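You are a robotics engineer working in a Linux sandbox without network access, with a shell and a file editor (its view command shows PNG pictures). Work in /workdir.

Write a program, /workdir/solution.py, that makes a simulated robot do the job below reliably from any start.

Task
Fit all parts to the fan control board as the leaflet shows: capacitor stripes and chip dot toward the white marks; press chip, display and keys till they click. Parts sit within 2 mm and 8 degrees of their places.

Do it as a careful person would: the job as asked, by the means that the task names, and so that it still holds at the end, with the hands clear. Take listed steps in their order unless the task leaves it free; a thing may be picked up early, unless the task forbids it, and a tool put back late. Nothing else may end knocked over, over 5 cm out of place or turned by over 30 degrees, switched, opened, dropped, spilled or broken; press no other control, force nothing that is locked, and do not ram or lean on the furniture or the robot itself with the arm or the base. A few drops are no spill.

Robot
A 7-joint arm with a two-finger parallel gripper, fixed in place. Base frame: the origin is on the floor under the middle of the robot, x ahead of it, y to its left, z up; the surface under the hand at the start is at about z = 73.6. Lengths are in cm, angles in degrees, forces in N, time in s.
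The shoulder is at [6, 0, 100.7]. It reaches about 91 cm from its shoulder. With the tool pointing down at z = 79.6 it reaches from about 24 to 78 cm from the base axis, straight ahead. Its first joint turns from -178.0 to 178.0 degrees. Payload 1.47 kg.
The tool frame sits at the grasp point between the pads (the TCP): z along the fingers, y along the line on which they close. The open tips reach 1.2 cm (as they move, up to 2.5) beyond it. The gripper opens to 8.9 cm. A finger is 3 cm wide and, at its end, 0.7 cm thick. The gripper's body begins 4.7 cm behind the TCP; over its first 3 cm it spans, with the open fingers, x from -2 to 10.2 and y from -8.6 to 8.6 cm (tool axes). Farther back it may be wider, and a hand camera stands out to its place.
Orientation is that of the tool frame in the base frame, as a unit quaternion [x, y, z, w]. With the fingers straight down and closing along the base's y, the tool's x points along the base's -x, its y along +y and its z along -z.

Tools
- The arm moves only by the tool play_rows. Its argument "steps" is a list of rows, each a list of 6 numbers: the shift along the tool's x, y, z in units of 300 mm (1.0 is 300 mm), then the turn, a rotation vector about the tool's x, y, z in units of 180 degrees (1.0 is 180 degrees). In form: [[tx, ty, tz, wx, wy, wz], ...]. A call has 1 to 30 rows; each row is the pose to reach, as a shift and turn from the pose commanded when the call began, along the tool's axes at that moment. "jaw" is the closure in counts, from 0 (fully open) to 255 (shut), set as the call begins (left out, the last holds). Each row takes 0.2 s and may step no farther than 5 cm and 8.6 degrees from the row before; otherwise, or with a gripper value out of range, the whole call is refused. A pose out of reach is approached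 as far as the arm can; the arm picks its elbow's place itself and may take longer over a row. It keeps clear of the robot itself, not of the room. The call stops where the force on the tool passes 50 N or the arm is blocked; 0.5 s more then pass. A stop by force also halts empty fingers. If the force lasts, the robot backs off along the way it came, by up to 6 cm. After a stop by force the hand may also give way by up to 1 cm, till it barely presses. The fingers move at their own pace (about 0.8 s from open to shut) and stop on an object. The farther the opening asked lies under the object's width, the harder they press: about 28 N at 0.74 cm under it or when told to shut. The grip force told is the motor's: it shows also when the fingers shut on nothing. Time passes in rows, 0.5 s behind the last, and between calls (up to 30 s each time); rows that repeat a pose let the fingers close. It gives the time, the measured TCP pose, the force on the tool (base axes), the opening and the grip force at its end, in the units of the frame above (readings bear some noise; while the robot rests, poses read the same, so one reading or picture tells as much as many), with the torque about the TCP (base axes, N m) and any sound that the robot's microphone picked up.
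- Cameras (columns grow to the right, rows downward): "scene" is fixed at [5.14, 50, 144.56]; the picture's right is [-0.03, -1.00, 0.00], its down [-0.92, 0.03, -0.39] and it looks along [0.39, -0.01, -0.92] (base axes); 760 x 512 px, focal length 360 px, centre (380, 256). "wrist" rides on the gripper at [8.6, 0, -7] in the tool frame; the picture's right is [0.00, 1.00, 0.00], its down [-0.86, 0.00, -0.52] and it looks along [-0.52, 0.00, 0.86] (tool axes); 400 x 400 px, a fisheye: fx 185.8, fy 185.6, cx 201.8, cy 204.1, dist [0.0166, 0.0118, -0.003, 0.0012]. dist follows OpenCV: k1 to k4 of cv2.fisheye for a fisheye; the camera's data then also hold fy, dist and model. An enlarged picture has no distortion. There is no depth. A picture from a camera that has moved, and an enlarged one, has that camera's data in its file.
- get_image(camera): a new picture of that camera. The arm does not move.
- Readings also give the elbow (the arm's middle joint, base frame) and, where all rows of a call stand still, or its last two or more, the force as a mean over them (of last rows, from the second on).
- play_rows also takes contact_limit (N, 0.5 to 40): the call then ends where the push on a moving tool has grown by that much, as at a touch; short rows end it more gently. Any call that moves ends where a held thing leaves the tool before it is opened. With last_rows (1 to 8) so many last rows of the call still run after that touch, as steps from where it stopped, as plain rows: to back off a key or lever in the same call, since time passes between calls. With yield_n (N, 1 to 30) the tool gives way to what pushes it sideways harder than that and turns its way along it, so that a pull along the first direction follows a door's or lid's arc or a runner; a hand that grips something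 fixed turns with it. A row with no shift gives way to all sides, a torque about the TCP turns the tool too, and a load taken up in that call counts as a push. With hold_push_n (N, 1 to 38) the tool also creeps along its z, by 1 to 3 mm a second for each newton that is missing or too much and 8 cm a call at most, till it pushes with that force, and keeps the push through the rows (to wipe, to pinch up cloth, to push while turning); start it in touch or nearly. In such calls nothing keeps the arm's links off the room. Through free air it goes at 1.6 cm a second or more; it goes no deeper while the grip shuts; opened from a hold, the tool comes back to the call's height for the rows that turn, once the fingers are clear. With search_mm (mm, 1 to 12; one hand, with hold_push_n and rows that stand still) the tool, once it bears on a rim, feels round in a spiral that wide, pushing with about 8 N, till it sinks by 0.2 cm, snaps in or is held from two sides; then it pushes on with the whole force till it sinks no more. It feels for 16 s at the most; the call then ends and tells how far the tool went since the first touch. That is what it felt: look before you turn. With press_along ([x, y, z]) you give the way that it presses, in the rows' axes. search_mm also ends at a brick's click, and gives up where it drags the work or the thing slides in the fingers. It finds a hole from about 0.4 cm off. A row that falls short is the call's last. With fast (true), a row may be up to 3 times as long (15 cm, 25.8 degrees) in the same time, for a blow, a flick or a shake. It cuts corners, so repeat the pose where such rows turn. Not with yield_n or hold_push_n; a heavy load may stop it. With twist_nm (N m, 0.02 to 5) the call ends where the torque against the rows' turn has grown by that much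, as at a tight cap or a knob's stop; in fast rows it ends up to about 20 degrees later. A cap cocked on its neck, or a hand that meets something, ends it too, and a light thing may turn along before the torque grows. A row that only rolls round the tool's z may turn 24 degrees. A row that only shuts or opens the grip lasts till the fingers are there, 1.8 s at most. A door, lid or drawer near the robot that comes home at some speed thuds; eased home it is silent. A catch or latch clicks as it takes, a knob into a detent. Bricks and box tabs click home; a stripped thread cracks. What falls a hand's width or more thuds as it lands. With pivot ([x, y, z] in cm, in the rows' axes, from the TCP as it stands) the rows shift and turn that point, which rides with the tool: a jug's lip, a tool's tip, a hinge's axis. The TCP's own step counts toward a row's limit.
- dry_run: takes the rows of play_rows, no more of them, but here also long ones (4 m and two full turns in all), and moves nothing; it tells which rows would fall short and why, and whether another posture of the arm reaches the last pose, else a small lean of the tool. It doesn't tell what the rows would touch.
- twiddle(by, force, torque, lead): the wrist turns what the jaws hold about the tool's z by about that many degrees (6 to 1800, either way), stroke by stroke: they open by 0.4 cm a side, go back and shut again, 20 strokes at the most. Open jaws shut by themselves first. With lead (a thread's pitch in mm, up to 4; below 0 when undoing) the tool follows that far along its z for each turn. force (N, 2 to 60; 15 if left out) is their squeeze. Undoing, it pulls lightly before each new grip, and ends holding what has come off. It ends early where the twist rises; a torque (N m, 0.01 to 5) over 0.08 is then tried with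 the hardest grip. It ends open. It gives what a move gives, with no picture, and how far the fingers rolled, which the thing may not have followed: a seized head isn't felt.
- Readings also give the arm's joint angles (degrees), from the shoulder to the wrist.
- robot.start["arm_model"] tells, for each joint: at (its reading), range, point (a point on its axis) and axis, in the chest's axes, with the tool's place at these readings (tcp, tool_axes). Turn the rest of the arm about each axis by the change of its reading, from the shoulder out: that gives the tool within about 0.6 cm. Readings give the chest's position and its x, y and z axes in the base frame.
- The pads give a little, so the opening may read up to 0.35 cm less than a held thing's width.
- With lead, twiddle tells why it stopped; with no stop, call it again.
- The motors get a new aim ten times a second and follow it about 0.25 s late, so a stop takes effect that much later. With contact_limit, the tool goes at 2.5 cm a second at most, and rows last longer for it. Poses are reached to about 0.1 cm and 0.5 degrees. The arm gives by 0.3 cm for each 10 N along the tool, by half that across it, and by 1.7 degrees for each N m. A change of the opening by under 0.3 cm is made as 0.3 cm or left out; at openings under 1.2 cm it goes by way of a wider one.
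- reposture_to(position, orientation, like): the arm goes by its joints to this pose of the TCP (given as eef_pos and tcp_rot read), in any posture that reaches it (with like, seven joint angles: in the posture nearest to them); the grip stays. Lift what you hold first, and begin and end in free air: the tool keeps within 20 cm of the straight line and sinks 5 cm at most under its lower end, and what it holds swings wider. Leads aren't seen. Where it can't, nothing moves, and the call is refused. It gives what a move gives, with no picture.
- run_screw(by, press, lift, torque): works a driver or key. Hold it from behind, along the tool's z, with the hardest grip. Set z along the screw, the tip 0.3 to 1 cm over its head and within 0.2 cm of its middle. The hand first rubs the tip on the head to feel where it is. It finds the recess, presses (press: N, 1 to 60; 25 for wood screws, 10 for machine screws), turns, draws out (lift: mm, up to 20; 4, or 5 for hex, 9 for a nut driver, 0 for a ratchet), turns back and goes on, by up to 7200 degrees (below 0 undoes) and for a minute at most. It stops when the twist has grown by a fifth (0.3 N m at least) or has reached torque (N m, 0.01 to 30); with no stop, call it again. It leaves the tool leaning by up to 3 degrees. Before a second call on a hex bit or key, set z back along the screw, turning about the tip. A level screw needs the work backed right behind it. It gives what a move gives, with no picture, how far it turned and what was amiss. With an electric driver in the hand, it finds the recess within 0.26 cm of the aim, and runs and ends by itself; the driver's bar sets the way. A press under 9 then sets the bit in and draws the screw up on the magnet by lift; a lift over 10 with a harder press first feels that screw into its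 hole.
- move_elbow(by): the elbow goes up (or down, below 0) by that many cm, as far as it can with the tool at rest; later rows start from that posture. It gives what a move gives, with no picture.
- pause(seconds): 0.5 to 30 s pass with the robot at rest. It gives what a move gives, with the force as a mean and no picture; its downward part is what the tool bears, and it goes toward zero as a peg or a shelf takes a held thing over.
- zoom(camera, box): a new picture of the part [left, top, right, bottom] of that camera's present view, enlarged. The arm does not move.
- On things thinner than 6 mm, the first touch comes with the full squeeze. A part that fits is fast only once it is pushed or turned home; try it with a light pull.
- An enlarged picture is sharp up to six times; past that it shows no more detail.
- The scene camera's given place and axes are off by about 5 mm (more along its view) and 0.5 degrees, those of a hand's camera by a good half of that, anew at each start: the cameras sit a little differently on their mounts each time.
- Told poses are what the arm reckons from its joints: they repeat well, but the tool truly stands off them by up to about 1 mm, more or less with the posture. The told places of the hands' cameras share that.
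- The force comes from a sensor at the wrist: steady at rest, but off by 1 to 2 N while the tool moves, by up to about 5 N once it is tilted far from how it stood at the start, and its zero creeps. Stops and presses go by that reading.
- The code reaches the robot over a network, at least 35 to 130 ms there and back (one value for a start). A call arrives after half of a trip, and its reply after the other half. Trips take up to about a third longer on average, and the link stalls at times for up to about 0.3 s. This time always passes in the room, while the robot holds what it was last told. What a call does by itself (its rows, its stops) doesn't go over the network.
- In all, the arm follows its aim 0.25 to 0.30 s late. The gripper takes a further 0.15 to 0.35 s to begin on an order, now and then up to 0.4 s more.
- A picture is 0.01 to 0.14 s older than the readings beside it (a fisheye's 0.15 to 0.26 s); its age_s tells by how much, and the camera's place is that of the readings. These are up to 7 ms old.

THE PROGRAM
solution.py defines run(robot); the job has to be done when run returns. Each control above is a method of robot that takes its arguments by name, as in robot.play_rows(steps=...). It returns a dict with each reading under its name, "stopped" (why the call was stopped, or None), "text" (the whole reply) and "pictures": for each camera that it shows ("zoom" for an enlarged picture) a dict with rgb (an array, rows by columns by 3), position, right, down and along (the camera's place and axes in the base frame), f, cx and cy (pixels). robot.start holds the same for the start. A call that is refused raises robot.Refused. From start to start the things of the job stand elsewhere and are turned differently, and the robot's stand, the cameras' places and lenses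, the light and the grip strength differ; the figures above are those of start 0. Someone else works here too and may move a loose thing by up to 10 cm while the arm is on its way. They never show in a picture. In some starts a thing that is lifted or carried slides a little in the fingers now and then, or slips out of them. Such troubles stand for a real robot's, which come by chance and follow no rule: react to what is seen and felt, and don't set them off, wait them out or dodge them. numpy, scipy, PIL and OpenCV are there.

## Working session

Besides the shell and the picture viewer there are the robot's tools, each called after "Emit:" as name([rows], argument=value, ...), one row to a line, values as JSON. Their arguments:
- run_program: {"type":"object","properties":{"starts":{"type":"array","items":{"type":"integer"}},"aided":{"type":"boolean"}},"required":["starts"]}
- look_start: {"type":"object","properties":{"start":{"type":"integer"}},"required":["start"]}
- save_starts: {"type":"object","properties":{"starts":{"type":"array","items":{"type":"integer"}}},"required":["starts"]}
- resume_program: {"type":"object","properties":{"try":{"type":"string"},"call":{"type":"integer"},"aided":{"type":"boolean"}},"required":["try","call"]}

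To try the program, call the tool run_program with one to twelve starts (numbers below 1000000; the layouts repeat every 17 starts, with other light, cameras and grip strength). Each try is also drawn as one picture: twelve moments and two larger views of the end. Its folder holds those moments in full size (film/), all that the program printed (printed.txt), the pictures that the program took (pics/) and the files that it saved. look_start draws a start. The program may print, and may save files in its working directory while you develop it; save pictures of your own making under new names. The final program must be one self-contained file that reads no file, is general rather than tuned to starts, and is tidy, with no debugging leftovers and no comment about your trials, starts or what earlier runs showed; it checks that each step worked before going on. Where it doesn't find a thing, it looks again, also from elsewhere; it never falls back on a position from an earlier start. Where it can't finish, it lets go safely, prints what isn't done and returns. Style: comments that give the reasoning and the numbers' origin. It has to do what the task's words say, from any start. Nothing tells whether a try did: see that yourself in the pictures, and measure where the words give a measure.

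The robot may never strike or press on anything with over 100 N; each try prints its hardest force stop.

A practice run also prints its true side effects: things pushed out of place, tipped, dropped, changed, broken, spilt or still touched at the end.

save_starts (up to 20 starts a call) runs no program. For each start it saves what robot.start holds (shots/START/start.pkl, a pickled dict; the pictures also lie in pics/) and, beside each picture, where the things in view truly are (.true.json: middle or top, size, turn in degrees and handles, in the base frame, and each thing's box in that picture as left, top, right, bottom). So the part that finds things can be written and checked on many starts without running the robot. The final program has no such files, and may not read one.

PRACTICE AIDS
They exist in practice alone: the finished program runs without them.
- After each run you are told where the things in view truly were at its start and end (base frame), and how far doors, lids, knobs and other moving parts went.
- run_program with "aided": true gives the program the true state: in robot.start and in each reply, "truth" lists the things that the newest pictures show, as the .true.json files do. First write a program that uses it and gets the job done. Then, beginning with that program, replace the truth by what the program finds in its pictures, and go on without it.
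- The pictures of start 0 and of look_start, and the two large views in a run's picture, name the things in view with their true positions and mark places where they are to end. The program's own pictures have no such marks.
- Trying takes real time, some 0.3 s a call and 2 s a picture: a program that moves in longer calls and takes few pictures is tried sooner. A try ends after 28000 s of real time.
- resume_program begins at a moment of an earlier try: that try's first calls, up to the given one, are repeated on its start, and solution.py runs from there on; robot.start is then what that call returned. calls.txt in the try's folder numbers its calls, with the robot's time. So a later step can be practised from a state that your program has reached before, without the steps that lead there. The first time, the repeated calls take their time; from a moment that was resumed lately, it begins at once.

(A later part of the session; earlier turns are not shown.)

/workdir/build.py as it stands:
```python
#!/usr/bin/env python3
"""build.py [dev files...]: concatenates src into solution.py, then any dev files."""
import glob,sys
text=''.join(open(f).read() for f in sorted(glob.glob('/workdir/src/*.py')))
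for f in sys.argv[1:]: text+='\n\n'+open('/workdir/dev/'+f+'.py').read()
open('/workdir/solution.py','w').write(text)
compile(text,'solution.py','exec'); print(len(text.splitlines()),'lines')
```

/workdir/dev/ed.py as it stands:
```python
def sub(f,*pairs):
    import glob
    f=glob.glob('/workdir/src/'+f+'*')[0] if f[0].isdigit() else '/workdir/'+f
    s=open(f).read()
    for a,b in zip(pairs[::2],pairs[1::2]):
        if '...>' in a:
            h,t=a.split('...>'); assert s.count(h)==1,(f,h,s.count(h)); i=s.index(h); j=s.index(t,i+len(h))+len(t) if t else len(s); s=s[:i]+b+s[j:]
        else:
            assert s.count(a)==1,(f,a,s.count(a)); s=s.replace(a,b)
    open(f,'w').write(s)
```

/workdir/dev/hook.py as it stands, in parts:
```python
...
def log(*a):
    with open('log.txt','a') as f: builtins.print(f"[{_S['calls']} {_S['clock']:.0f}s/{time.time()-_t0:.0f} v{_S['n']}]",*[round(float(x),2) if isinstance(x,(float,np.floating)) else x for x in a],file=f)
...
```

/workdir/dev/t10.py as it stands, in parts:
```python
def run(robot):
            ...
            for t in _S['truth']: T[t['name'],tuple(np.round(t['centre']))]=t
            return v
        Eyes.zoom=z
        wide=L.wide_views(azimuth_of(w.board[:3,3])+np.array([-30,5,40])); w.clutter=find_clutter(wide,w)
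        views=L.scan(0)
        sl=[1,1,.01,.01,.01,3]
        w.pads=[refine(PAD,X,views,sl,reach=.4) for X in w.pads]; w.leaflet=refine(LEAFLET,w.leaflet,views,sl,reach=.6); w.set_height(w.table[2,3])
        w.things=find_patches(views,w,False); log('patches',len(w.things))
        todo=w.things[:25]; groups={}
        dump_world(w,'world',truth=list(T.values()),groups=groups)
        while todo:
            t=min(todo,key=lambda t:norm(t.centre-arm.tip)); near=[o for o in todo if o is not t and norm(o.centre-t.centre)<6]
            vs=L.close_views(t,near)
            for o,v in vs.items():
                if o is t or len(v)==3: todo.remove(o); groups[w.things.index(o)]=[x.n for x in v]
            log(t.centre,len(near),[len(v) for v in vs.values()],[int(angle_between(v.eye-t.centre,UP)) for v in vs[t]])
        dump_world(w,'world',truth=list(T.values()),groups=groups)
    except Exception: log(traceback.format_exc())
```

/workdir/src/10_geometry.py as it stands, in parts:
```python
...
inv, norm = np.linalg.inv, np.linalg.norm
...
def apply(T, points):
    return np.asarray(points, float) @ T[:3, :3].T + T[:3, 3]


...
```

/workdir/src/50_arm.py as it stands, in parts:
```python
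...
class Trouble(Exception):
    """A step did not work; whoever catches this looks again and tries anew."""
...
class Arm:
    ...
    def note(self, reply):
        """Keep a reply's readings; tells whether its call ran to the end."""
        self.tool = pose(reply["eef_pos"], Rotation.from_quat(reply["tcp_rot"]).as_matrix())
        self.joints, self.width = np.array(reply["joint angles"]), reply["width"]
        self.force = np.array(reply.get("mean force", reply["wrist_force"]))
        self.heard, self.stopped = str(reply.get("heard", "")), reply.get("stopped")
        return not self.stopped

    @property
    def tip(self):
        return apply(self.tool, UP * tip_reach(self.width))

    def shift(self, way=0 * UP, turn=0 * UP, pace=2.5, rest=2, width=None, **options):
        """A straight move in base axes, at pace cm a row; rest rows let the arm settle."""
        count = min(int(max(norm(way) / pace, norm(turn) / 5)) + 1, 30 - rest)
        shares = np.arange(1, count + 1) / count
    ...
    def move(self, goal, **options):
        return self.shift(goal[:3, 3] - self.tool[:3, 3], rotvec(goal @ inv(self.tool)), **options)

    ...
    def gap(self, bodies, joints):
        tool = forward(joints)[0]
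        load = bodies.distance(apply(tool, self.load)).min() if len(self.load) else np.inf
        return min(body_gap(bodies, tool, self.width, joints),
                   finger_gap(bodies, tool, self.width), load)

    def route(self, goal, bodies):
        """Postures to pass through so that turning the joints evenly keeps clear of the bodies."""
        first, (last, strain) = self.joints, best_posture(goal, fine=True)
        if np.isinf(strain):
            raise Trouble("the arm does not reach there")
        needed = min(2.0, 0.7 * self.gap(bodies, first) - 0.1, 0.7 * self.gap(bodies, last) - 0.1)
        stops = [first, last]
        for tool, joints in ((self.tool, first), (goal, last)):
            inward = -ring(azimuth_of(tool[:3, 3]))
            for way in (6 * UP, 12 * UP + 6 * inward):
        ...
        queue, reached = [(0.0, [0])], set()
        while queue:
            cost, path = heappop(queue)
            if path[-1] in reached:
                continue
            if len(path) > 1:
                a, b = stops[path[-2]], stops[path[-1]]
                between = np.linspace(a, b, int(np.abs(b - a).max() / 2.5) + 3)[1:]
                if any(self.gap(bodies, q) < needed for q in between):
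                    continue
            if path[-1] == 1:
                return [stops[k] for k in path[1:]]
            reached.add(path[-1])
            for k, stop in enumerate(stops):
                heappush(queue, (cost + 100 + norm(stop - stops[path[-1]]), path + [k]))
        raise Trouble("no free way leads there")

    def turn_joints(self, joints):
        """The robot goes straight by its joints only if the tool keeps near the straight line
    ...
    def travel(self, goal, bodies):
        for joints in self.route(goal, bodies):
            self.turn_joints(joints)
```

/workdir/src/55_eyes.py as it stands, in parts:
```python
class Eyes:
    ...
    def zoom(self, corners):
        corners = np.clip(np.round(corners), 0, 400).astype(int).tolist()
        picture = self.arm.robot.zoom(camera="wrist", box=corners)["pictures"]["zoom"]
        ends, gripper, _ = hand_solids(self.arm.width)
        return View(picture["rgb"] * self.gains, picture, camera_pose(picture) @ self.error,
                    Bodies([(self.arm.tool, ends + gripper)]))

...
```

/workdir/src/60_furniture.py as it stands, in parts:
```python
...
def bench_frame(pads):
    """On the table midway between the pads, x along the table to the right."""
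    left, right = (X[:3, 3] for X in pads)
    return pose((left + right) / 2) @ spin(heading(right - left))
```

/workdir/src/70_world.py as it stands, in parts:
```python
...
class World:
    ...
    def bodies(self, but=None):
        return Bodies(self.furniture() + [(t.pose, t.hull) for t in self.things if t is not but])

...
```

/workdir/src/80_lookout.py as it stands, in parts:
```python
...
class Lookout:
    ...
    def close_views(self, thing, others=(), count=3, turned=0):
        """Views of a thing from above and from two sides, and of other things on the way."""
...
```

Emit:
run_program(starts=[24], aided=true)

```text
start 24: the program ran to its end; ended at 93 s after 112 calls; force stops 0; side effects: none; picture: runs/015_start24/film.png
truly, at the start (base frame, cm): fan control board middle [44.5, 37.4, 75.2], turned -50.0 degrees; round buzzer middle [7.7, 52.7, 73.9], turned -126.0 degrees; terminal strip middle [19.9, 56.6, 75.1], turned -48.0 degrees; blue relay middle [24.0, 60.2, 75.1], turned -48.0 degrees; blue relay middle [27.5, 56.2, 75.1], turned -48.0 degrees; blue relay middle [31.0, 52.3, 75.1], turned -48.0 degrees; small purple capacitor middle [62.3, 17.0, 75.3], turned 132.0 degrees; small purple capacitor middle [65.8, 13.1, 75.3], turned -48.0 degrees; tall brown capacitor middle [38.5, 13.5, 74.0], turned 110.0 degrees; tall brown capacitor middle [58.8, 21.0, 75.6], turned 132.0 degrees; yellow filter capacitor middle [12.9, 59.6, 73.7], turned 111.0 degrees; copper choke middle [38.7, 67.5, 73.9], turned -142.0 degrees; finned board cooler middle [71.4, 23.0, 74.0], turned 130.0 degrees; grey motor capacitor middle [83.6, 27.9, 73.9], turned -107.0 degrees; small transformer middle [14.6, 44.5, 74.8], turned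 -22.0 degrees; long chip middle [27.0, 48.7, 74.6], turned -48.0 degrees
truly, at the end (base frame, cm): fan control board middle [44.5, 37.4, 75.2], turned -50.0 degrees; round buzzer middle [7.7, 52.7, 73.9], turned -126.0 degrees; terminal strip middle [19.9, 56.6, 75.1], turned -48.0 degrees; blue relay middle [24.0, 60.2, 75.1], turned -48.0 degrees; blue relay middle [27.5, 56.2, 75.1], turned -48.0 degrees; blue relay middle [31.0, 52.3, 75.1], turned -48.0 degrees; small purple capacitor middle [62.3, 17.0, 75.3], turned 132.0 degrees; small purple capacitor middle [65.8, 13.1, 75.3], turned -48.0 degrees; tall brown capacitor middle [38.5, 13.5, 74.0], turned 110.0 degrees; tall brown capacitor middle [58.8, 21.0, 75.6], turned 132.0 degrees; yellow filter capacitor middle [12.9, 59.6, 73.7], turned 111.0 degrees; copper choke middle [38.7, 67.5, 73.9], turned -142.0 degrees; finned board cooler middle [71.4, 23.0, 74.0], turned 130.0 degrees; grey motor capacitor middle [83.6, 27.9, 73.9], turned -107.0 degrees; small transformer middle [14.6, 44.5, 74.8], turned -22.0 degrees; long chip middle [27.0, 48.7, 74.6], turned -48.0 degrees
```

```bash
cd /workdir && cut -d']' -f2- runs/015_start24/log.txt
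```

```text
 camera [ 0.35 -0.24  0.16] [ 0.03 -0.01  0.05] board [44.59 37.37 76.43] -50.44 holes [18, 12, 19, 10, 18, 13, 16, 13, 19, 8] miss [0.03 0.02 0.04 0.06 0.04 0.05 0.03 0.02 0.12 0.05]
 0 0 [ 53.1   2.3  -2.8 125.2   0.1  52.5  -0.2]
      [ 0.   -0.01  0.  ] [ 0.02 -0.02 -0.04] 10 [0.04 0.04]
      [-0.   -0.02 -0.02] [-0.   -0.01 -0.03] 11 [0.   0.01]
      [ 0.01 -0.02 -0.02] [-0.   -0.01 -0.02] 11 [-0.03 -0.01]
      [0. 0. 0.] [ 0.   -0.01 -0.  ] 11 [-0.03  0.01]
      [0. 0. 0.] [-0. -0.  0.] 11 [-0.03  0.01]
      [0. 0. 0.] [-0. -0.  0.] 11 [-0.03  0.01]
 42 120 [ 83.4  12.8   0.8 138.9  98.5 -16.7 -68.9]
      [-0.02 -0.01  0.02] [-0.01 -0.04  0.03] 12 [-0.08  0.02]
      [-0.02  0.01  0.02] [ 0.01 -0.03  0.03] 12 [-0.1   0.09]
      [-0.02  0.01  0.01] [-0.   -0.02  0.03] 12 [-0.09  0.09]
      [-0. -0.  0.] [-0. -0. -0.] 12 [-0.05  0.04]
      [-0.  0. -0.] [ 0.    0.01 -0.  ] 12 [-0.06  0.04]
      [0. 0. 0.] [-0. -0. -0.] 12 [-0.05  0.04]
 42 240 [ 17.7  12.7  -1.1 139.1 -97.8 -16.5  68.1]
      [ 0.01 -0.02 -0.  ] [ 0.02  0.02 -0.03] 12 [-0.01 -0.1 ]
      [ 0.01 -0.01 -0.  ] [ 0.01  0.02 -0.02] 12 [-0.05 -0.06]
      [ 0.01 -0.01 -0.  ] [ 0.    0.01 -0.02] 12 [-0.04 -0.05]
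      [-0. -0.  0.] [-0. -0. -0.] 12 [-0.03 -0.06]
      [-0. -0. -0.] [-0.  0.  0.] 12 [-0.03 -0.06]
      [0. 0. 0.] [ 0. -0. -0.] 12 [-0.03 -0.06]
 POSTURE [ 49.71   2.3    0.65 125.21  -0.03  52.49   0.  ] [32.0, 2.3, 18.6, 125.3, -0.9, 52.5, 1.0]
 0 0 [ 32.    2.3  18.6 125.2  -0.9  52.5   0.5]
      [-0.01 -0.03 -0.02] [-0.    0.01 -0.45] 11 [-0.05  0.04]
      [-0.01 -0.03 -0.01] [ 0.01  0.   -0.45] 11 [-0.04  0.03]
      [-0.   -0.04 -0.01] [ 0.01 -0.   -0.46] 11 [-0.01  0.01]
      [ 0. -0.  0.] [-0. -0. -0.] 11 [-0.01  0.01]
      [ 0. -0.  0.] [-0. -0. -0.] 11 [-0.01  0.01]
      [0. 0. 0.] [ 0. -0. -0.] 11 [-0.01  0.01]
 42 60 [ 64.   21.4  -0.8 109.1   0.6  49.4  12.4]
      [ 0.    0.02 -0.02] [-0.09  0.01  0.04] 12 [-0.12  0.09]
      [ 0.   -0.   -0.03] [-0.08  0.01  0.03] 12 [-0.1   0.07]
      [ 0.01 -0.01 -0.01] [-0.05 -0.01  0.03] 12 [-0.04  0.03]
      [ 0.   -0.01 -0.01] [ 0.01 -0.01  0.  ] 12 [-0.02  0.01]
      [ 0.01 -0.01 -0.01] [ 0.01 -0.01  0.  ] 12 [-0.01  0.01]
      [0. 0. 0.] [-0. -0.  0.] 12 [-0.03  0.01]
 POSTURE [ 22.31  -1.49  -0.37 157.62 -77.75 -14.09   7.25] [28.7, -2.0, -6.5, 158.6, -74.8, -13.9, 4.4]
 42 180 [ 28.8  -1.9  -6.5 158.4 -74.8 -13.8   4.5]
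      [-0.04 -0.03  0.02] [ 0.05 -0.02  0.02] 12 [-0.03 -0.05]
      [-0.03 -0.03  0.01] [0.03 0.   0.02] 12 [-0.01 -0.04]
      [-0.03 -0.02  0.  ] [0.02 0.01 0.02] 12 [-0.04 -0.05]
      [-0.   -0.   -0.01] [-0.  0. -0.] 12 [-0.02 -0.04]
      [0. 0. 0.] [ 0. -0.  0.] 12 [-0.02 -0.04]
      [0. 0. 0.] [ 0. -0. -0.] 12 [-0.02 -0.04]
 42 300 [ 36.5  21.5   1.2 109.1  -0.9  49.4 -12.5]
      [-0.02  0.03 -0.01] [-0.    0.05  0.01] 12 [ 0.02 -0.04]
      [-0.01  0.02 -0.01] [-0.    0.04  0.  ] 12 [ 0.03 -0.05]
      [-0.01  0.02 -0.01] [-0.    0.04 -0.  ] 12 [ 0.03 -0.04]
      [-0.  0. -0.] [0. 0. 0.] 12 [ 0.02 -0.03]
      [-0.  0. -0.] [0. 0. 0.] 12 [ 0.01 -0.03]
      [0. 0. 0.] [-0.  0. -0.] 12 [ 0.01 -0.02]
 25 90 [ 58.5   5.7   2.8 124.7  -0.5  49.7  11.3]
      [ 0.   -0.    0.01] [ 0.01 -0.   -0.01] 12 [ 0.03 -0.01]
      [ 0.01 -0.    0.01] [ 0.01 -0.   -0.02] 12 [ 0.01 -0.02]
      [ 0.02 -0.    0.01] [ 0.    0.   -0.02] 12 [-0.01 -0.02]
      [-0.   -0.01 -0.  ] [-0.  0.  0.] 12 [-0.03 -0.01]
      [ 0.   -0.01  0.  ] [-0.  0. -0.] 12 [-0.04 -0.01]
      [0. 0. 0.] [-0.  0. -0.] 12 [-0.03  0.  ]
```

```bash
cd /workdir/dev && python3 - <<'E'
from ed import sub
sub('50','''        self.heard, self.stopped = str(reply.get("heard", "")), reply.get("stopped")
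        return not self.stopped
''','''        self.heard, self.stopped = str(reply.get("heard", "")), reply.get("stopped")
        self.settled = False
        return not self.stopped

    def settle(self):
        """A picture lags the readings by 0.2 s, and the arm still creeps 0.1 cm after a move."""
        if not self.settled:
            self.note(self.robot.pause(seconds=0.7))
            self.settled = True
''','''    def route(self, goal, bodies):
        """Postures to pass through so that turning the joints evenly keeps clear of the bodies."""''',
'''    def route(self, goal, bodies, refused):
        """Postures to pass through so that turning the joints evenly keeps clear of the bodies.

        refused: pairs of postures between which the robot found no way.
        """''','''                if any(self.gap(bodies, q) < needed for q in between):
''','''                if (any(np.abs(leg - [a, b]).max() < 3 for leg in refused)
                        or any(self.gap(bodies, q) < needed for q in between)):
''','''        for joints in self.route(goal, bodies):
            self.turn_joints(joints)
''','''        refused = []
        while len(refused) < 8:
            try:
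                for joints in self.route(goal, bodies, refused):
                    self.turn_joints(joints)
                return
            except self.robot.Refused:
                refused.append(np.array([self.joints, joints]))
        raise Trouble("the robot finds no way there")
''')
sub('55','''        corners = np.clip(np.round(corners), 0, 400).astype(int).tolist()
''','''        self.arm.settle()
        corners = np.clip(np.round(corners), 0, 400).astype(int).tolist()
''')
sub('dev/t10.py','todo=w.things[:25]','todo=[t for t in w.things if abs(apply(inv(bench_frame(w.pads)),t.centre)[0])<52][:23]','''            vs=L.close_views(t,near)
''','''            try: vs=L.close_views(t,near)
            except Trouble as e: log('trouble',e); todo.remove(t); continue
''')
E
cd .. && python3 build.py hook t10
```

```text
1557 lines
```

Emit:
run_program(starts=[1,2,22,6,25,26,13,33], aided=true)

```text
start 1: the program ran to its end; ended at 290 s after 309 calls; force stops 0; side effects: none; picture: runs/016_start1/film.png
truly, at the start (base frame, cm): fan control board middle [35.9, 45.8, 77.0], turned -45.0 degrees; round buzzer middle [25.9, 76.7, 75.7], turned 140.0 degrees; terminal strip middle [10.7, 65.9, 76.9], turned -43.0 degrees; blue relay middle [14.4, 69.8, 76.9], turned -43.0 degrees; blue relay middle [18.3, 66.2, 76.9], turned -43.0 degrees; blue relay middle [22.1, 62.6, 76.9], turned -43.0 degrees; small purple capacitor middle [56.7, 30.6, 77.1], turned 137.0 degrees; small purple capacitor middle [60.6, 27.0, 77.1], turned -43.0 degrees; tall brown capacitor middle [33.7, 30.9, 75.8], turned -14.0 degrees; tall brown capacitor middle [52.8, 34.2, 77.4], turned 137.0 degrees; yellow filter capacitor middle [-1.9, 62.2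, 75.5], turned 1.0 degrees; copper choke middle [32.0, 65.8, 75.7], turned -131.0 degrees; finned board cooler middle [26.9, 25.2, 75.8], turned 154.0 degrees; grey motor capacitor middle [49.6, 48.3, 75.7], turned -113.0 degrees; small transformer middle [4.3, 70.7, 76.6], turned 164.0 degrees; long chip middle [18.5, 58.6, 76.4], turned -43.0 degrees
truly, at the end (base frame, cm): fan control board middle [35.9, 45.8, 77.0], turned -45.0 degrees; round buzzer middle [25.9, 76.7, 75.7], turned 140.0 degrees; terminal strip middle [10.7, 65.9, 76.9], turned -43.0 degrees; blue relay middle [14.4, 69.8, 76.9], turned -43.0 degrees; blue relay middle [18.3, 66.2, 76.9], turned -43.0 degrees; blue relay middle [22.1, 62.6, 76.9], turned -43.0 degrees; small purple capacitor middle [56.7, 30.6, 77.1], turned 137.0 degrees; small purple capacitor middle [60.6, 27.0, 77.1], turned -43.0 degrees; tall brown capacitor middle [33.7, 30.9, 75.8], turned -14.0 degrees; tall brown capacitor middle [52.8, 34.2, 77.4], turned 137.0 degrees; copper choke middle [32.0, 65.8, 75.7], turned -131.0 degrees; finned board cooler middle [26.9, 25.2, 75.8], turned 154.0 degrees; grey motor capacitor middle [49.6, 48.3, 75.7], turned -113.0 degrees; long chip middle [18.5, 58.6, 76.4], turned -43.0 degrees; two-digit display middle [14.6, 62.2, 76.6], turned -43.0 degrees; red key cap middle [63.7, 38.6, 75.5], turned 70.0 degrees

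start 2: the program ran to its end; ended at 313 s after 294 calls; force stops 0; side effects: none; picture: runs/016_start2/film.png
truly, at the start (base frame, cm): fan control board middle [50.9, 11.1, 75.4], turned -80.0 degrees; round buzzer middle [55.7, 50.9, 74.2], turned -30.0 degrees; terminal strip middle [45.5, 42.7, 75.3], turned -87.0 degrees; blue relay middle [50.9, 43.0, 75.4], turned -87.0 degrees; blue relay middle [51.2, 37.7, 75.4], turned -87.0 degrees; blue relay middle [51.5, 32.4, 75.4], turned -87.0 degrees; small purple capacitor middle [54.0, -14.6, 75.6], turned 93.0 degrees; tall brown capacitor middle [74.0, -16.5, 74.3], turned -13.0 degrees; tall brown capacitor middle [53.7, -9.3, 75.9], turned 93.0 degrees; yellow filter capacitor middle [33.8, 47.1, 74.0], turned 116.0 degrees; copper choke middle [53.3, 56.7, 74.2], turned 15.0 degrees; finned board cooler middle [33.2, -11.4, 74.2], turned -113.0 degrees; grey motor capacitor middle [65.4, -32.2, 74.1], turned -49.0 degrees; small transformer middle [45.7, 51.3, 75.1], turned 76.0 degrees; long chip middle [46.1, 32.1, 74.9], turned -87.0 degrees; two-digit display middle [45.8, 37.4, 75.1], turned -87.0 degrees
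truly, at the end (base frame, cm): fan control board middle [50.9, 11.1, 75.4], turned -80.0 degrees; round buzzer middle [55.7, 50.9, 74.2], turned -30.0 degrees; terminal strip middle [45.5, 42.7, 75.3], turned -87.0 degrees; blue relay middle [50.9, 43.0, 75.4], turned -87.0 degrees; blue relay middle [51.2, 37.7, 75.4], turned -87.0 degrees; blue relay middle [51.5, 32.4, 75.4], turned -87.0 degrees; yellow filter capacitor middle [33.8, 47.1, 74.0], turned 116.0 degrees; copper choke middle [53.3, 56.7, 74.2], turned 15.0 degrees; grey motor capacitor middle [65.4, -32.2, 74.1], turned -49.0 degrees; small transformer middle [45.7, 51.3, 75.1], turned 76.0 degrees; long chip middle [46.1, 32.1, 74.9], turned -87.0 degrees; two-digit display middle [45.8, 37.4, 75.1], turned -87.0 degrees; blue work t-shirt middle [75.9, 53.7, 77.4], its own corners (two of the hem, then the upper outer ends) [[88.3, 47.6, 73.6], [76.8, 53.9, 73.6], [78.3, 67.1, 73.6], [77.7, 42.6, 73.5]], the middle of its top edge [64.2, 56.3, 73.8], 14% lying open; relay foam pad middle [48.5, 37.6, 74.1], turned -87.0 degrees

start 22: the program ran to its end; ended at 359 s after 330 calls; force stops 0; side effects: none; picture: runs/016_start22/film.png
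truly, at the start (base frame, cm): fan control board middle [35.6, 41.3, 75.3], turned -48.0 degrees; round buzzer middle [18.2, 67.1, 75.2], turned -166.0 degrees; terminal strip middle [9.7, 59.6, 75.2], turned -42.0 degrees; blue relay middle [13.3, 63.7, 75.3], turned -42.0 degrees; blue relay middle [17.2, 60.2, 75.3], turned -42.0 degrees; blue relay middle [21.2, 56.7, 75.3], turned -42.0 degrees; small purple capacitor middle [56.5, 25.4, 75.5], turned 138.0 degrees; small purple capacitor middle [60.5, 21.9, 75.5], turned -42.0 degrees; tall brown capacitor middle [31.9, 26.0, 74.1], turned -82.0 degrees; tall brown capacitor middle [52.5, 29.0, 75.8], turned 138.0 degrees; yellow filter capacitor middle [6.6, 73.9, 73.9], turned -104.0 degrees; copper choke middle [8.6, 44.8, 74.1], turned 39.0 degrees; finned board cooler middle [69.7, 21.4, 74.1], turned -31.0 degrees; grey motor capacitor middle [50.5, 0.4, 74.0], turned 74.0 degrees; small transformer middle [-1.9, 61.6, 75.0], turned 76.0 degrees; long chip middle [17.6, 52.6, 74.8], turned -42.0 degrees
truly, at the end (base frame, cm): fan control board middle [35.6, 41.3, 75.3], turned -48.0 degrees; round buzzer middle [18.2, 67.1, 75.2], turned -166.0 degrees; blue relay middle [13.3, 63.7, 75.3], turned -42.0 degrees; blue relay middle [17.2, 60.2, 75.3], turned -42.0 degrees; blue relay middle [21.2, 56.7, 75.3], turned -42.0 degrees; small purple capacitor middle [56.5, 25.4, 75.5], turned 138.0 degrees; small purple capacitor middle [60.5, 21.9, 75.5], turned -42.0 degrees; tall brown capacitor middle [31.9, 26.0, 74.1], turned -82.0 degrees; tall brown capacitor middle [52.5, 29.0, 75.8], turned 138.0 degrees; yellow filter capacitor middle [6.6, 73.9, 73.9], turned -104.0 degrees; copper choke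 middle [8.6, 44.8, 74.1], turned 39.0 degrees; finned board cooler middle [69.7, 21.4, 74.1], turned -31.0 degrees; grey motor capacitor middle [50.5, 0.4, 74.0], turned 74.0 degrees; small transformer middle [-1.9, 61.6, 75.0], turned 76.0 degrees; long chip middle [17.6, 52.6, 74.8], turned -42.0 degrees; two-digit display middle [13.7, 56.1, 75.0], turned -42.0 degrees

start 6: the program ran to its end; ended at 58 s after 61 calls; force stops 0; side effects: none; picture: runs/016_start6/film.png
truly, at the start (base frame, cm): fan control board middle [44.7, -0.6, 75.4], turned -97.0 degrees; round buzzer middle [33.3, 16.8, 74.2], turned -148.0 degrees; terminal strip middle [43.9, 30.0, 75.3], turned -94.0 degrees; blue relay middle [49.2, 29.6, 75.4], turned -94.0 degrees; blue relay middle [48.9, 24.3, 75.4], turned -94.0 degrees; blue relay middle [48.5, 19.0, 75.4], turned -94.0 degrees; small purple capacitor middle [45.1, -27.9, 75.6], turned 86.0 degrees; small purple capacitor middle [44.7, -33.2, 75.6], turned -94.0 degrees; tall brown capacitor middle [54.4, -36.7, 74.2], turned -98.0 degrees; tall brown capacitor middle [45.5, -22.7, 75.9], turned 86.0 degrees; yellow filter capacitor middle [56.3, 12.1, 74.0], turned -72.0 degrees; copper choke middle [30.1, 28.7, 74.2], turned 106.0 degrees; finned board cooler middle [65.4, -33.2, 74.2], turned 149.0 degrees; grey motor capacitor middle [32.5, -1.6, 74.1], turned -61.0 degrees; small transformer middle [27.7, 20.1, 75.1], turned 69.0 degrees; long chip middle [43.1, 19.4, 74.9], turned -94.0 degrees
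truly, at the end (base frame, cm): fan control board middle [44.7, -0.6, 75.4], turned -97.0 degrees; round buzzer middle [33.3, 16.8, 74.2], turned -148.0 degrees; terminal strip middle [43.9, 30.0, 75.3], turned -94.0 degrees; blue relay middle [49.2, 29.6, 75.4], turned -94.0 degrees; blue relay middle [48.9, 24.3, 75.4], turned -94.0 degrees; blue relay middle [48.5, 19.0, 75.4], turned -94.0 degrees; small purple capacitor middle [45.1, -27.9, 75.6], turned 86.0 degrees; small purple capacitor middle [44.7, -33.2, 75.6], turned -94.0 degrees; tall brown capacitor middle [54.4, -36.7, 74.2], turned -98.0 degrees; tall brown capacitor middle [45.5, -22.7, 75.9], turned 86.0 degrees; yellow filter capacitor middle [56.3, 12.1, 74.0], turned -72.0 degrees; copper choke middle [30.1, 28.7, 74.2], turned 106.0 degrees; finned board cooler middle [65.4, -33.2, 74.2], turned 149.0 degrees; grey motor capacitor middle [32.5, -1.6, 74.1], turned -61.0 degrees; small transformer middle [27.7, 20.1, 75.1], turned 69.0 degrees; long chip middle [43.1, 19.4, 74.9], turned -94.0 degrees

start 25: the program ran to its end; ended at 332 s after 317 calls; force stops 0; side effects: none; picture: runs/016_start25/film.png
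truly, at the start (base frame, cm): fan control board middle [41.0, 47.7, 76.4], turned -40.0 degrees; round buzzer middle [4.2, 65.2, 75.2], turned 154.0 degrees; terminal strip middle [15.2, 65.9, 76.3], turned -40.0 degrees; blue relay middle [18.6, 70.0, 76.3], turned -40.0 degrees; blue relay middle [22.7, 66.6, 76.3], turned -40.0 degrees; blue relay middle [26.8, 63.2, 76.3], turned -40.0 degrees; small purple capacitor middle [62.8, 32.9, 76.6], turned 140.0 degrees; small purple capacitor middle [66.9, 29.5, 76.6], turned -40.0 degrees; tall brown capacitor middle [31.3, 26.7, 75.2], turned 180.0 degrees; tall brown capacitor middle [58.8, 36.3, 76.9], turned 140.0 degrees; yellow filter capacitor middle [24.3, 52.2, 75.0], turned 170.0 degrees; copper choke middle [14.2, 74.1, 75.2], turned -122.0 degrees; finned board cooler middle [45.7, 24.0, 75.2], turned -31.0 degrees; grey motor capacitor middle [42.3, 65.5, 75.1], turned -41.0 degrees; small transformer middle [27.1, 79.9, 76.1], turned -68.0 degrees; long chip middle [23.3, 59.1, 75.9], turned -40.0 degrees
truly, at the end (base frame, cm): fan control board middle [41.0, 47.7, 76.4], turned -40.0 degrees; terminal strip middle [15.2, 65.9, 76.3], turned -40.0 degrees; blue relay middle [18.6, 70.0, 76.3], turned -40.0 degrees; blue relay middle [22.7, 66.6, 76.3], turned -40.0 degrees; blue relay middle [26.8, 63.2, 76.3], turned -40.0 degrees; small purple capacitor middle [62.8, 32.9, 76.6], turned 140.0 degrees; small purple capacitor middle [66.9, 29.5, 76.6], turned -40.0 degrees; tall brown capacitor middle [31.3, 26.7, 75.2], turned 180.0 degrees; tall brown capacitor middle [58.8, 36.3, 76.9], turned 140.0 degrees; yellow filter capacitor middle [24.3, 52.2, 75.0], turned 170.0 degrees; finned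 board cooler middle [45.7, 24.0, 75.2], turned -31.0 degrees; grey motor capacitor middle [42.3, 65.5, 75.1], turned -41.0 degrees; small transformer middle [27.1, 79.9, 76.1], turned -68.0 degrees; long chip middle [23.3, 59.1, 75.9], turned -40.0 degrees; two-digit display middle [19.2, 62.5, 76.1], turned -40.0 degrees; red key cap middle [34.7, 35.6, 75.0], turned -42.0 degrees

start 26: the program ran to its end; ended at 328 s after 312 calls; force stops 0; side effects: work tee is still touched; picture: runs/016_start26/film.png
truly, at the start (base frame, cm): fan control board middle [40.6, 5.9, 76.1], turned -9.0 degrees; round buzzer middle [34.8, 48.3, 74.9], turned -86.0 degrees; terminal strip middle [40.9, 35.4, 76.0], turned -89.0 degrees; blue relay middle [46.3, 35.5, 76.1], turned -89.0 degrees; blue relay middle [46.4, 30.2, 76.1], turned -89.0 degrees; blue relay middle [46.5, 24.9, 76.1], turned -89.0 degrees; small purple capacitor middle [47.4, -22.2, 76.3], turned 91.0 degrees; small purple capacitor middle [47.5, -27.5, 76.3], turned -89.0 degrees; tall brown capacitor middle [31.1, -37.5, 75.0], turned 45.0 degrees; tall brown capacitor middle [47.3, -16.9, 76.6], turned 91.0 degrees; yellow filter capacitor middle [44.9, 46.4, 74.7], turned -61.0 degrees; copper choke middle [36.9, 39.9, 74.9], turned -14.0 degrees; finned board cooler middle [40.8, -36.7, 74.9], turned -150.0 degrees; grey motor capacitor middle [59.1, -19.1, 74.8], turned -47.0 degrees; small transformer middle [57.0, 44.8, 75.8], turned -145.0 degrees; long chip middle [41.1, 24.8, 75.6], turned -89.0 degrees
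truly, at the end (base frame, cm): fan control board middle [40.6, 5.9, 76.1], turned -9.0 degrees; round buzzer middle [34.8, 48.3, 74.9], turned -86.0 degrees; terminal strip middle [40.9, 35.4, 76.0], turned -89.0 degrees; blue relay middle [46.3, 35.5, 76.1], turned -89.0 degrees; blue relay middle [46.4, 30.2, 76.1], turned -89.0 degrees; blue relay middle [46.5, 24.9, 76.1], turned -89.0 degrees; yellow filter capacitor middle [44.9, 46.4, 74.7], turned -61.0 degrees; copper choke middle [36.9, 39.9, 74.9], turned -14.0 degrees; grey motor capacitor middle [59.1, -19.1, 74.8], turned -47.0 degrees; small transformer middle [57.0, 44.8, 75.8], turned -145.0 degrees; long chip middle [41.1, 24.8, 75.6], turned -89.0 degrees; two-digit display middle [41.0, 30.1, 75.8], turned -89.0 degrees; red key cap middle [32.0, -20.5, 74.7], turned -178.0 degrees; blue work t-shirt middle [72.2, 45.6, 78.2], its own corners (two of the hem, then the upper outer ends) [[83.8, 38.9, 74.3], [72.5, 45.6, 74.3], [74.6, 58.6, 74.3], [73.1, 34.2, 74.2]], the middle of its top edge [60.1, 48.3, 74.5], 14% lying open; relay foam pad middle [43.7, 30.2, 74.8], turned -89.0 degrees; control board leaflet middle [72.4, 1.5, 87.4], turned -94.0 degrees

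start 13: the program ran to its end; ended at 55 s after 53 calls; force stops 0; side effects: none; picture: runs/016_start13/film.png
truly, at the start (base frame, cm): fan control board middle [47.1, 2.3, 76.9], turned -104.0 degrees; round buzzer middle [38.4, 42.8, 75.6], turned -99.0 degrees; terminal strip middle [42.5, 34.5, 76.8], turned -92.0 degrees; blue relay middle [47.9, 34.3, 76.8], turned -92.0 degrees; blue relay middle [47.8, 29.0, 76.8], turned -92.0 degrees; blue relay middle [47.6, 23.7, 76.8], turned -92.0 degrees; small purple capacitor middle [46.1, -21.5, 77.0], turned -58.0 degrees; small purple capacitor middle [45.9, -28.7, 77.0], turned -92.0 degrees; tall brown capacitor middle [39.0, -33.4, 75.7], turned -3.0 degrees; tall brown capacitor middle [46.2, -18.1, 77.3], turned 88.0 degrees; yellow filter capacitor middle [60.3, 34.5, 75.4], turned -74.0 degrees; copper choke middle [43.0, 42.4, 75.6], turned 86.0 degrees; finned board cooler middle [51.2, -35.8, 75.7], turned -30.0 degrees; grey motor capacitor middle [31.6, -2.9, 75.6], turned -19.0 degrees; small transformer middle [55.3, 43.1, 76.5], turned -16.0 degrees; long chip middle [42.2, 23.9, 76.3], turned -92.0 degrees
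truly, at the end (base frame, cm): fan control board middle [47.1, 2.3, 76.9], turned -104.0 degrees; round buzzer middle [38.4, 42.8, 75.6], turned -99.0 degrees; terminal strip middle [42.5, 34.5, 76.8], turned -92.0 degrees; blue relay middle [47.9, 34.3, 76.8], turned -92.0 degrees; blue relay middle [47.8, 29.0, 76.8], turned -92.0 degrees; blue relay middle [47.6, 23.7, 76.8], turned -92.0 degrees; small purple capacitor middle [45.9, -28.7, 77.0], turned -92.0 degrees; tall brown capacitor middle [39.0, -33.4, 75.7], turned -3.0 degrees; tall brown capacitor middle [46.2, -18.1, 77.3], turned 88.0 degrees; yellow filter capacitor middle [60.3, 34.5, 75.4], turned -74.0 degrees; copper choke middle [43.0, 42.4, 75.6], turned 86.0 degrees; finned board cooler middle [51.2, -35.8, 75.7], turned -30.0 degrees; grey motor capacitor middle [31.6, -2.9, 75.6], turned -19.0 degrees; small transformer middle [55.3, 43.1, 76.5], turned -16.0 degrees; long chip middle [42.2, 23.9, 76.3], turned -92.0 degrees; two-digit display middle [42.4, 29.2, 76.5], turned -92.0 degrees

start 33: the program ran to its end; ended at 340 s after 319 calls; force stops 0; side effects: none; picture: runs/016_start33/film.png
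truly, at the start (base frame, cm): fan control board middle [46.3, 5.6, 75.9], turned 73.0 degrees; round buzzer middle [35.5, 21.9, 74.6], turned 39.0 degrees; terminal strip middle [49.5, 37.2, 75.8], turned -97.0 degrees; blue relay middle [54.9, 36.6, 75.8], turned -97.0 degrees; blue relay middle [54.3, 31.3, 75.8], turned -97.0 degrees; blue relay middle [53.7, 26.1, 75.8], turned -97.0 degrees; small purple capacitor middle [48.2, -20.7, 76.0], turned 83.0 degrees; small purple capacitor middle [47.6, -26.0, 76.0], turned -97.0 degrees; tall brown capacitor middle [32.0, -0.1, 74.7], turned 176.0 degrees; tall brown capacitor middle [48.8, -15.5, 76.3], turned 83.0 degrees; yellow filter capacitor middle [38.3, 27.9, 74.7], turned -157.0 degrees; copper choke middle [58.4, 19.8, 74.6], turned -1.0 degrees; finned board cooler middle [63.9, -33.6, 74.7], turned -97.0 degrees; grey motor capacitor middle [43.1, -32.4, 74.6], turned -153.0 degrees; small transformer middle [48.3, 50.0, 75.5], turned 129.0 degrees; long chip middle [48.3, 26.7, 75.3], turned -97.0 degrees
truly, at the end (base frame, cm): fan control board middle [46.3, 5.6, 75.9], turned 73.0 degrees; round buzzer middle [35.5, 21.9, 74.6], turned 39.0 degrees; terminal strip middle [49.5, 37.2, 75.8], turned -97.0 degrees; blue relay middle [54.9, 36.6, 75.8], turned -97.0 degrees; blue relay middle [54.3, 31.3, 75.8], turned -97.0 degrees; blue relay middle [53.7, 26.1, 75.8], turned -97.0 degrees; tall brown capacitor middle [32.0, -0.1, 74.7], turned 176.0 degrees; yellow filter capacitor middle [38.3, 27.9, 74.7], turned -157.0 degrees; copper choke middle [58.4, 19.8, 74.6], turned -1.0 degrees; finned board cooler middle [63.9, -33.6, 74.7], turned -97.0 degrees; small transformer middle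 [48.3, 50.0, 75.5], turned 129.0 degrees; long chip middle [48.3, 26.7, 75.3], turned -97.0 degrees; two-digit display middle [48.9, 31.9, 75.5], turned -97.0 degrees; red key cap middle [59.1, 9.9, 74.4], turned -20.0 degrees; blue work t-shirt middle [82.8, 42.0, 77.5], its own corners (two of the hem, then the upper outer ends) [[92.8, 34.9, 74.0], [82.4, 42.8, 74.0], [85.7, 55.5, 74.2], [81.3, 31.6, 74.0]], the middle of its top edge [69.8, 47.2, 74.1], 14% lying open; relay foam pad middle [51.6, 31.6, 74.6], turned -97.0 degrees
```

```bash
cd /workdir && for s in 1 2 22 6 25 26 13 33; do echo == $s; grep -v '^\[[0-9]* [0-9]*s/[0-9]* v[0-9]*\] \[' runs/016_start$s/log.txt | grep -v POSTURE| cut -c1-220; done; tail -4 runs/016_start26/log.txt
```

```text
== 1
[42 49s/56 v16] camera [-0.24  0.01  0.32] [-0.04  0.1   0.11] board [35.94 45.82 78.2 ] -45.57 holes [18, 10, 19, 11, 18, 12, 18, 10, 21, 9] miss [0.01 0.02 0.01 0.01 0.02 0.01 0.01 0.01 0.01 0.01]
[91 76s/95 v49] patches 28
[283 271s/299 v128] REFUSED reposture_to it found no way there; nothing moved
[285 274s/301 v128] REFUSED reposture_to it found no way there; nothing moved
[287 274s/302 v128] REFUSED reposture_to it found no way there; nothing moved
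[289 275s/303 v128] REFUSED reposture_to it found no way there; nothing moved
[291 276s/304 v128] REFUSED reposture_to it found no way there; nothing moved
[293 277s/304 v128] REFUSED reposture_to it found no way there; nothing moved
[295 278s/305 v128] REFUSED reposture_to it found no way there; nothing moved
[297 279s/306 v128] REFUSED reposture_to it found no way there; nothing moved
[297 279s/306 v128] trouble the robot finds no way there
== 2
[42 51s/59 v16] camera [-0.23  0.01 -0.05] [-0.11 -0.1   0.26] board [50.92 11.1  76.66] -79.69 holes [12, 9, 19, 10, 10, 13, 15, 9, 18, 10] miss [0.   0.01 0.01 0.01 0.02 0.   0.   0.   0.   0.01]
[91 79s/102 v49] patches 36
== 22
[42 53s/61 v16] camera [-0.09  0.32 -0.6 ] [ 0.23  0.04 -0.36] board [35.61 41.37 76.54] -47.68 holes [19, 2, 19, 5, 16, 2, 18, 3, 19, 0] miss [0.01 0.01 0.01 0.01 0.03 0.03 0.01 0.   0.01]
[91 82s/102 v49] patches 24
[112 110s/129 v57] REFUSED reposture_to it found no way there; nothing moved
[298 328s/360 v132] REFUSED reposture_to it found no way there; nothing moved
[300 330s/362 v132] REFUSED reposture_to it found no way there; nothing moved
[302 331s/363 v132] REFUSED reposture_to it found no way there; nothing moved
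[304 332s/364 v132] REFUSED reposture_to it found no way there; nothing moved
[306 333s/365 v132] REFUSED reposture_to it found no way there; nothing moved
[308 334s/366 v132] REFUSED reposture_to it found no way there; nothing moved
[310 335s/367 v132] REFUSED reposture_to it found no way there; nothing moved
[312 336s/368 v132] REFUSED reposture_to it found no way there; nothing moved
[312 336s/368 v132] trouble the robot finds no way there
== 6
[18 20s/23 v6] trouble the board is not where it was seen
[34 37s/42 v12] trouble the board is not where it was seen
[50 54s/62 v18] trouble the board is not where it was seen
[51 54s/62 v18] REFUSED reposture_to it found no way there; nothing moved
[52 54s/62 v18] REFUSED reposture_to it found no way there; nothing moved
[54 55s/63 v18] REFUSED reposture_to it found no way there; nothing moved
[55 55s/64 v18] REFUSED reposture_to it found no way there; nothing moved
[57 56s/65 v18] REFUSED reposture_to it found no way there; nothing moved
[58 56s/65 v18] REFUSED reposture_to it found no way there; nothing moved
[60 58s/66 v18] REFUSED reposture_to it found no way there; nothing moved
[61 58s/66 v18] REFUSED reposture_to it found no way there; nothing moved
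[61 58s/66 v18] Traceback (most recent call last):
  File "solution.py", line 1542, in run
    wide=L.wide_views(azimuth_of(w.board[:3,3])+np.array([-30,5,40])); w.clutter=find_clutter(wide,w)
  File "solution.py", line 1355, in wide_views
    self.arm.travel(pose(place, leaning(azimuth, 33)),
    ~~~~~~~~~~~~~~~^^^^^^^^^^^^^^^^^^^^^^^^^^^^^^^^^^^
                    self.world.bodies() if self.world else Bodies([]))
                    ^^^^^^^^^^^^^^^^^^^^^^^^^^^^^^^^^^^^^^^^^^^^^^^^^^
  File "solution.py", line 927, in travel
    raise Trouble("the robot finds no way there")
<run_path>.Trouble: the robot finds no way there

== 25
[42 51s/58 v16] camera [ 0.11 -0.07 -0.27] [-0.2   0.09  0.03] board [41.01 47.7  77.64] -40.01 holes [19, 10, 19, 9, 10, 11, 16, 9, 19, 8] miss [0.01 0.   0.01 0.01 0.01 0.01 0.01 0.01 0.01 0.01]
[91 81s/100 v49] patches 29
== 26
[42 48s/56 v16] camera [ 0.11  0.2  -0.25] [ 0.06  0.4  -0.1 ] board [40.52  5.94 77.33] -9.07 holes [17, 9, 18, 8, 19, 7, 20, 12, 17, 8] miss [0.02 0.02 0.03 0.03 0.02 0.03 0.02 0.02 0.05 0.04]
[91 75s/100 v49] patches 36
[101 91s/115 v52] REFUSED reposture_to it found no way there; nothing moved
[102 91s/116 v52] REFUSED reposture_to it found no way there; nothing moved
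[104 94s/118 v52] REFUSED reposture_to it found no way there; nothing moved
[105 94s/118 v52] REFUSED reposture_to it found no way there; nothing moved
[106 94s/118 v52] REFUSED reposture_to it found no way there; nothing moved
[107 94s/118 v52] REFUSED reposture_to it found no way there; nothing moved
[108 94s/119 v52] REFUSED reposture_to it found no way there; nothing moved
[110 97s/121 v52] REFUSED reposture_to it found no way there; nothing moved
[110 97s/121 v52] trouble the robot finds no way there
== 13
[42 50s/58 v16] camera [ 0.36 -0.05  0.06] [-0.13 -0.02  0.14] board [47.12  2.33 78.05] -103.74 holes [16, 10, 19, 9, 16, 12, 17, 10, 20, 9] miss [0.02 0.02 0.01 0.02 0.01 0.   0.01 0.01 0.02 0.01]
[43 50s/59 v16] REFUSED reposture_to it found no way there; nothing moved
[44 50s/59 v16] REFUSED reposture_to it found no way there; nothing moved
[46 52s/61 v16] REFUSED reposture_to it found no way there; nothing moved
[47 52s/61 v16] REFUSED reposture_to it found no way there; nothing moved
[49 53s/62 v16] REFUSED reposture_to it found no way there; nothing moved
[50 53s/62 v16] REFUSED reposture_to it found no way there; nothing moved
[52 55s/64 v16] REFUSED reposture_to it found no way there; nothing moved
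[53 55s/64 v16] REFUSED reposture_to it found no way there; nothing moved
[53 55s/64 v16] Traceback (most recent call last):
  File "solution.py", line 1542, in run
    wide=L.wide_views(azimuth_of(w.board[:3,3])+np.array([-30,5,40])); w.clutter=find_clutter(wide,w)
  File "solution.py", line 1355, in wide_views
    self.arm.travel(pose(place, leaning(azimuth, 33)),
    ~~~~~~~~~~~~~~~^^^^^^^^^^^^^^^^^^^^^^^^^^^^^^^^^^^
                    self.world.bodies() if self.world else Bodies([]))
                    ^^^^^^^^^^^^^^^^^^^^^^^^^^^^^^^^^^^^^^^^^^^^^^^^^^
  File "solution.py", line 927, in travel
    raise Trouble("the robot finds no way there")
<run_path>.Trouble: the robot finds no way there

== 33
[42 50s/57 v16] camera [ 0.16 -0.1   0.3 ] [ 0.07  0.01 -0.04] board [46.3   5.58 77.06] 73.17 holes [14, 7, 19, 7, 19, 9, 19, 9, 20, 5] miss [0.01 0.01 0.01 0.   0.01 0.02 0.01 0.01 0.01 0.01]
[91 77s/99 v49] patches 33
[284 297s/334 v123] [73.02 31.78 74.93] 0 [3] [0, 41, 41]
[293 306s/343 v126] [68.73 43.48 74.93] 0 [3] [0, 41, 41]
[302 315s/389 v129] [60.97 53.7  74.93] 0 [3] [0, 41, 41]
[312 328s/576 v132] [84.85 38.37 74.93] 0 [3] [19, 20, 41]
```

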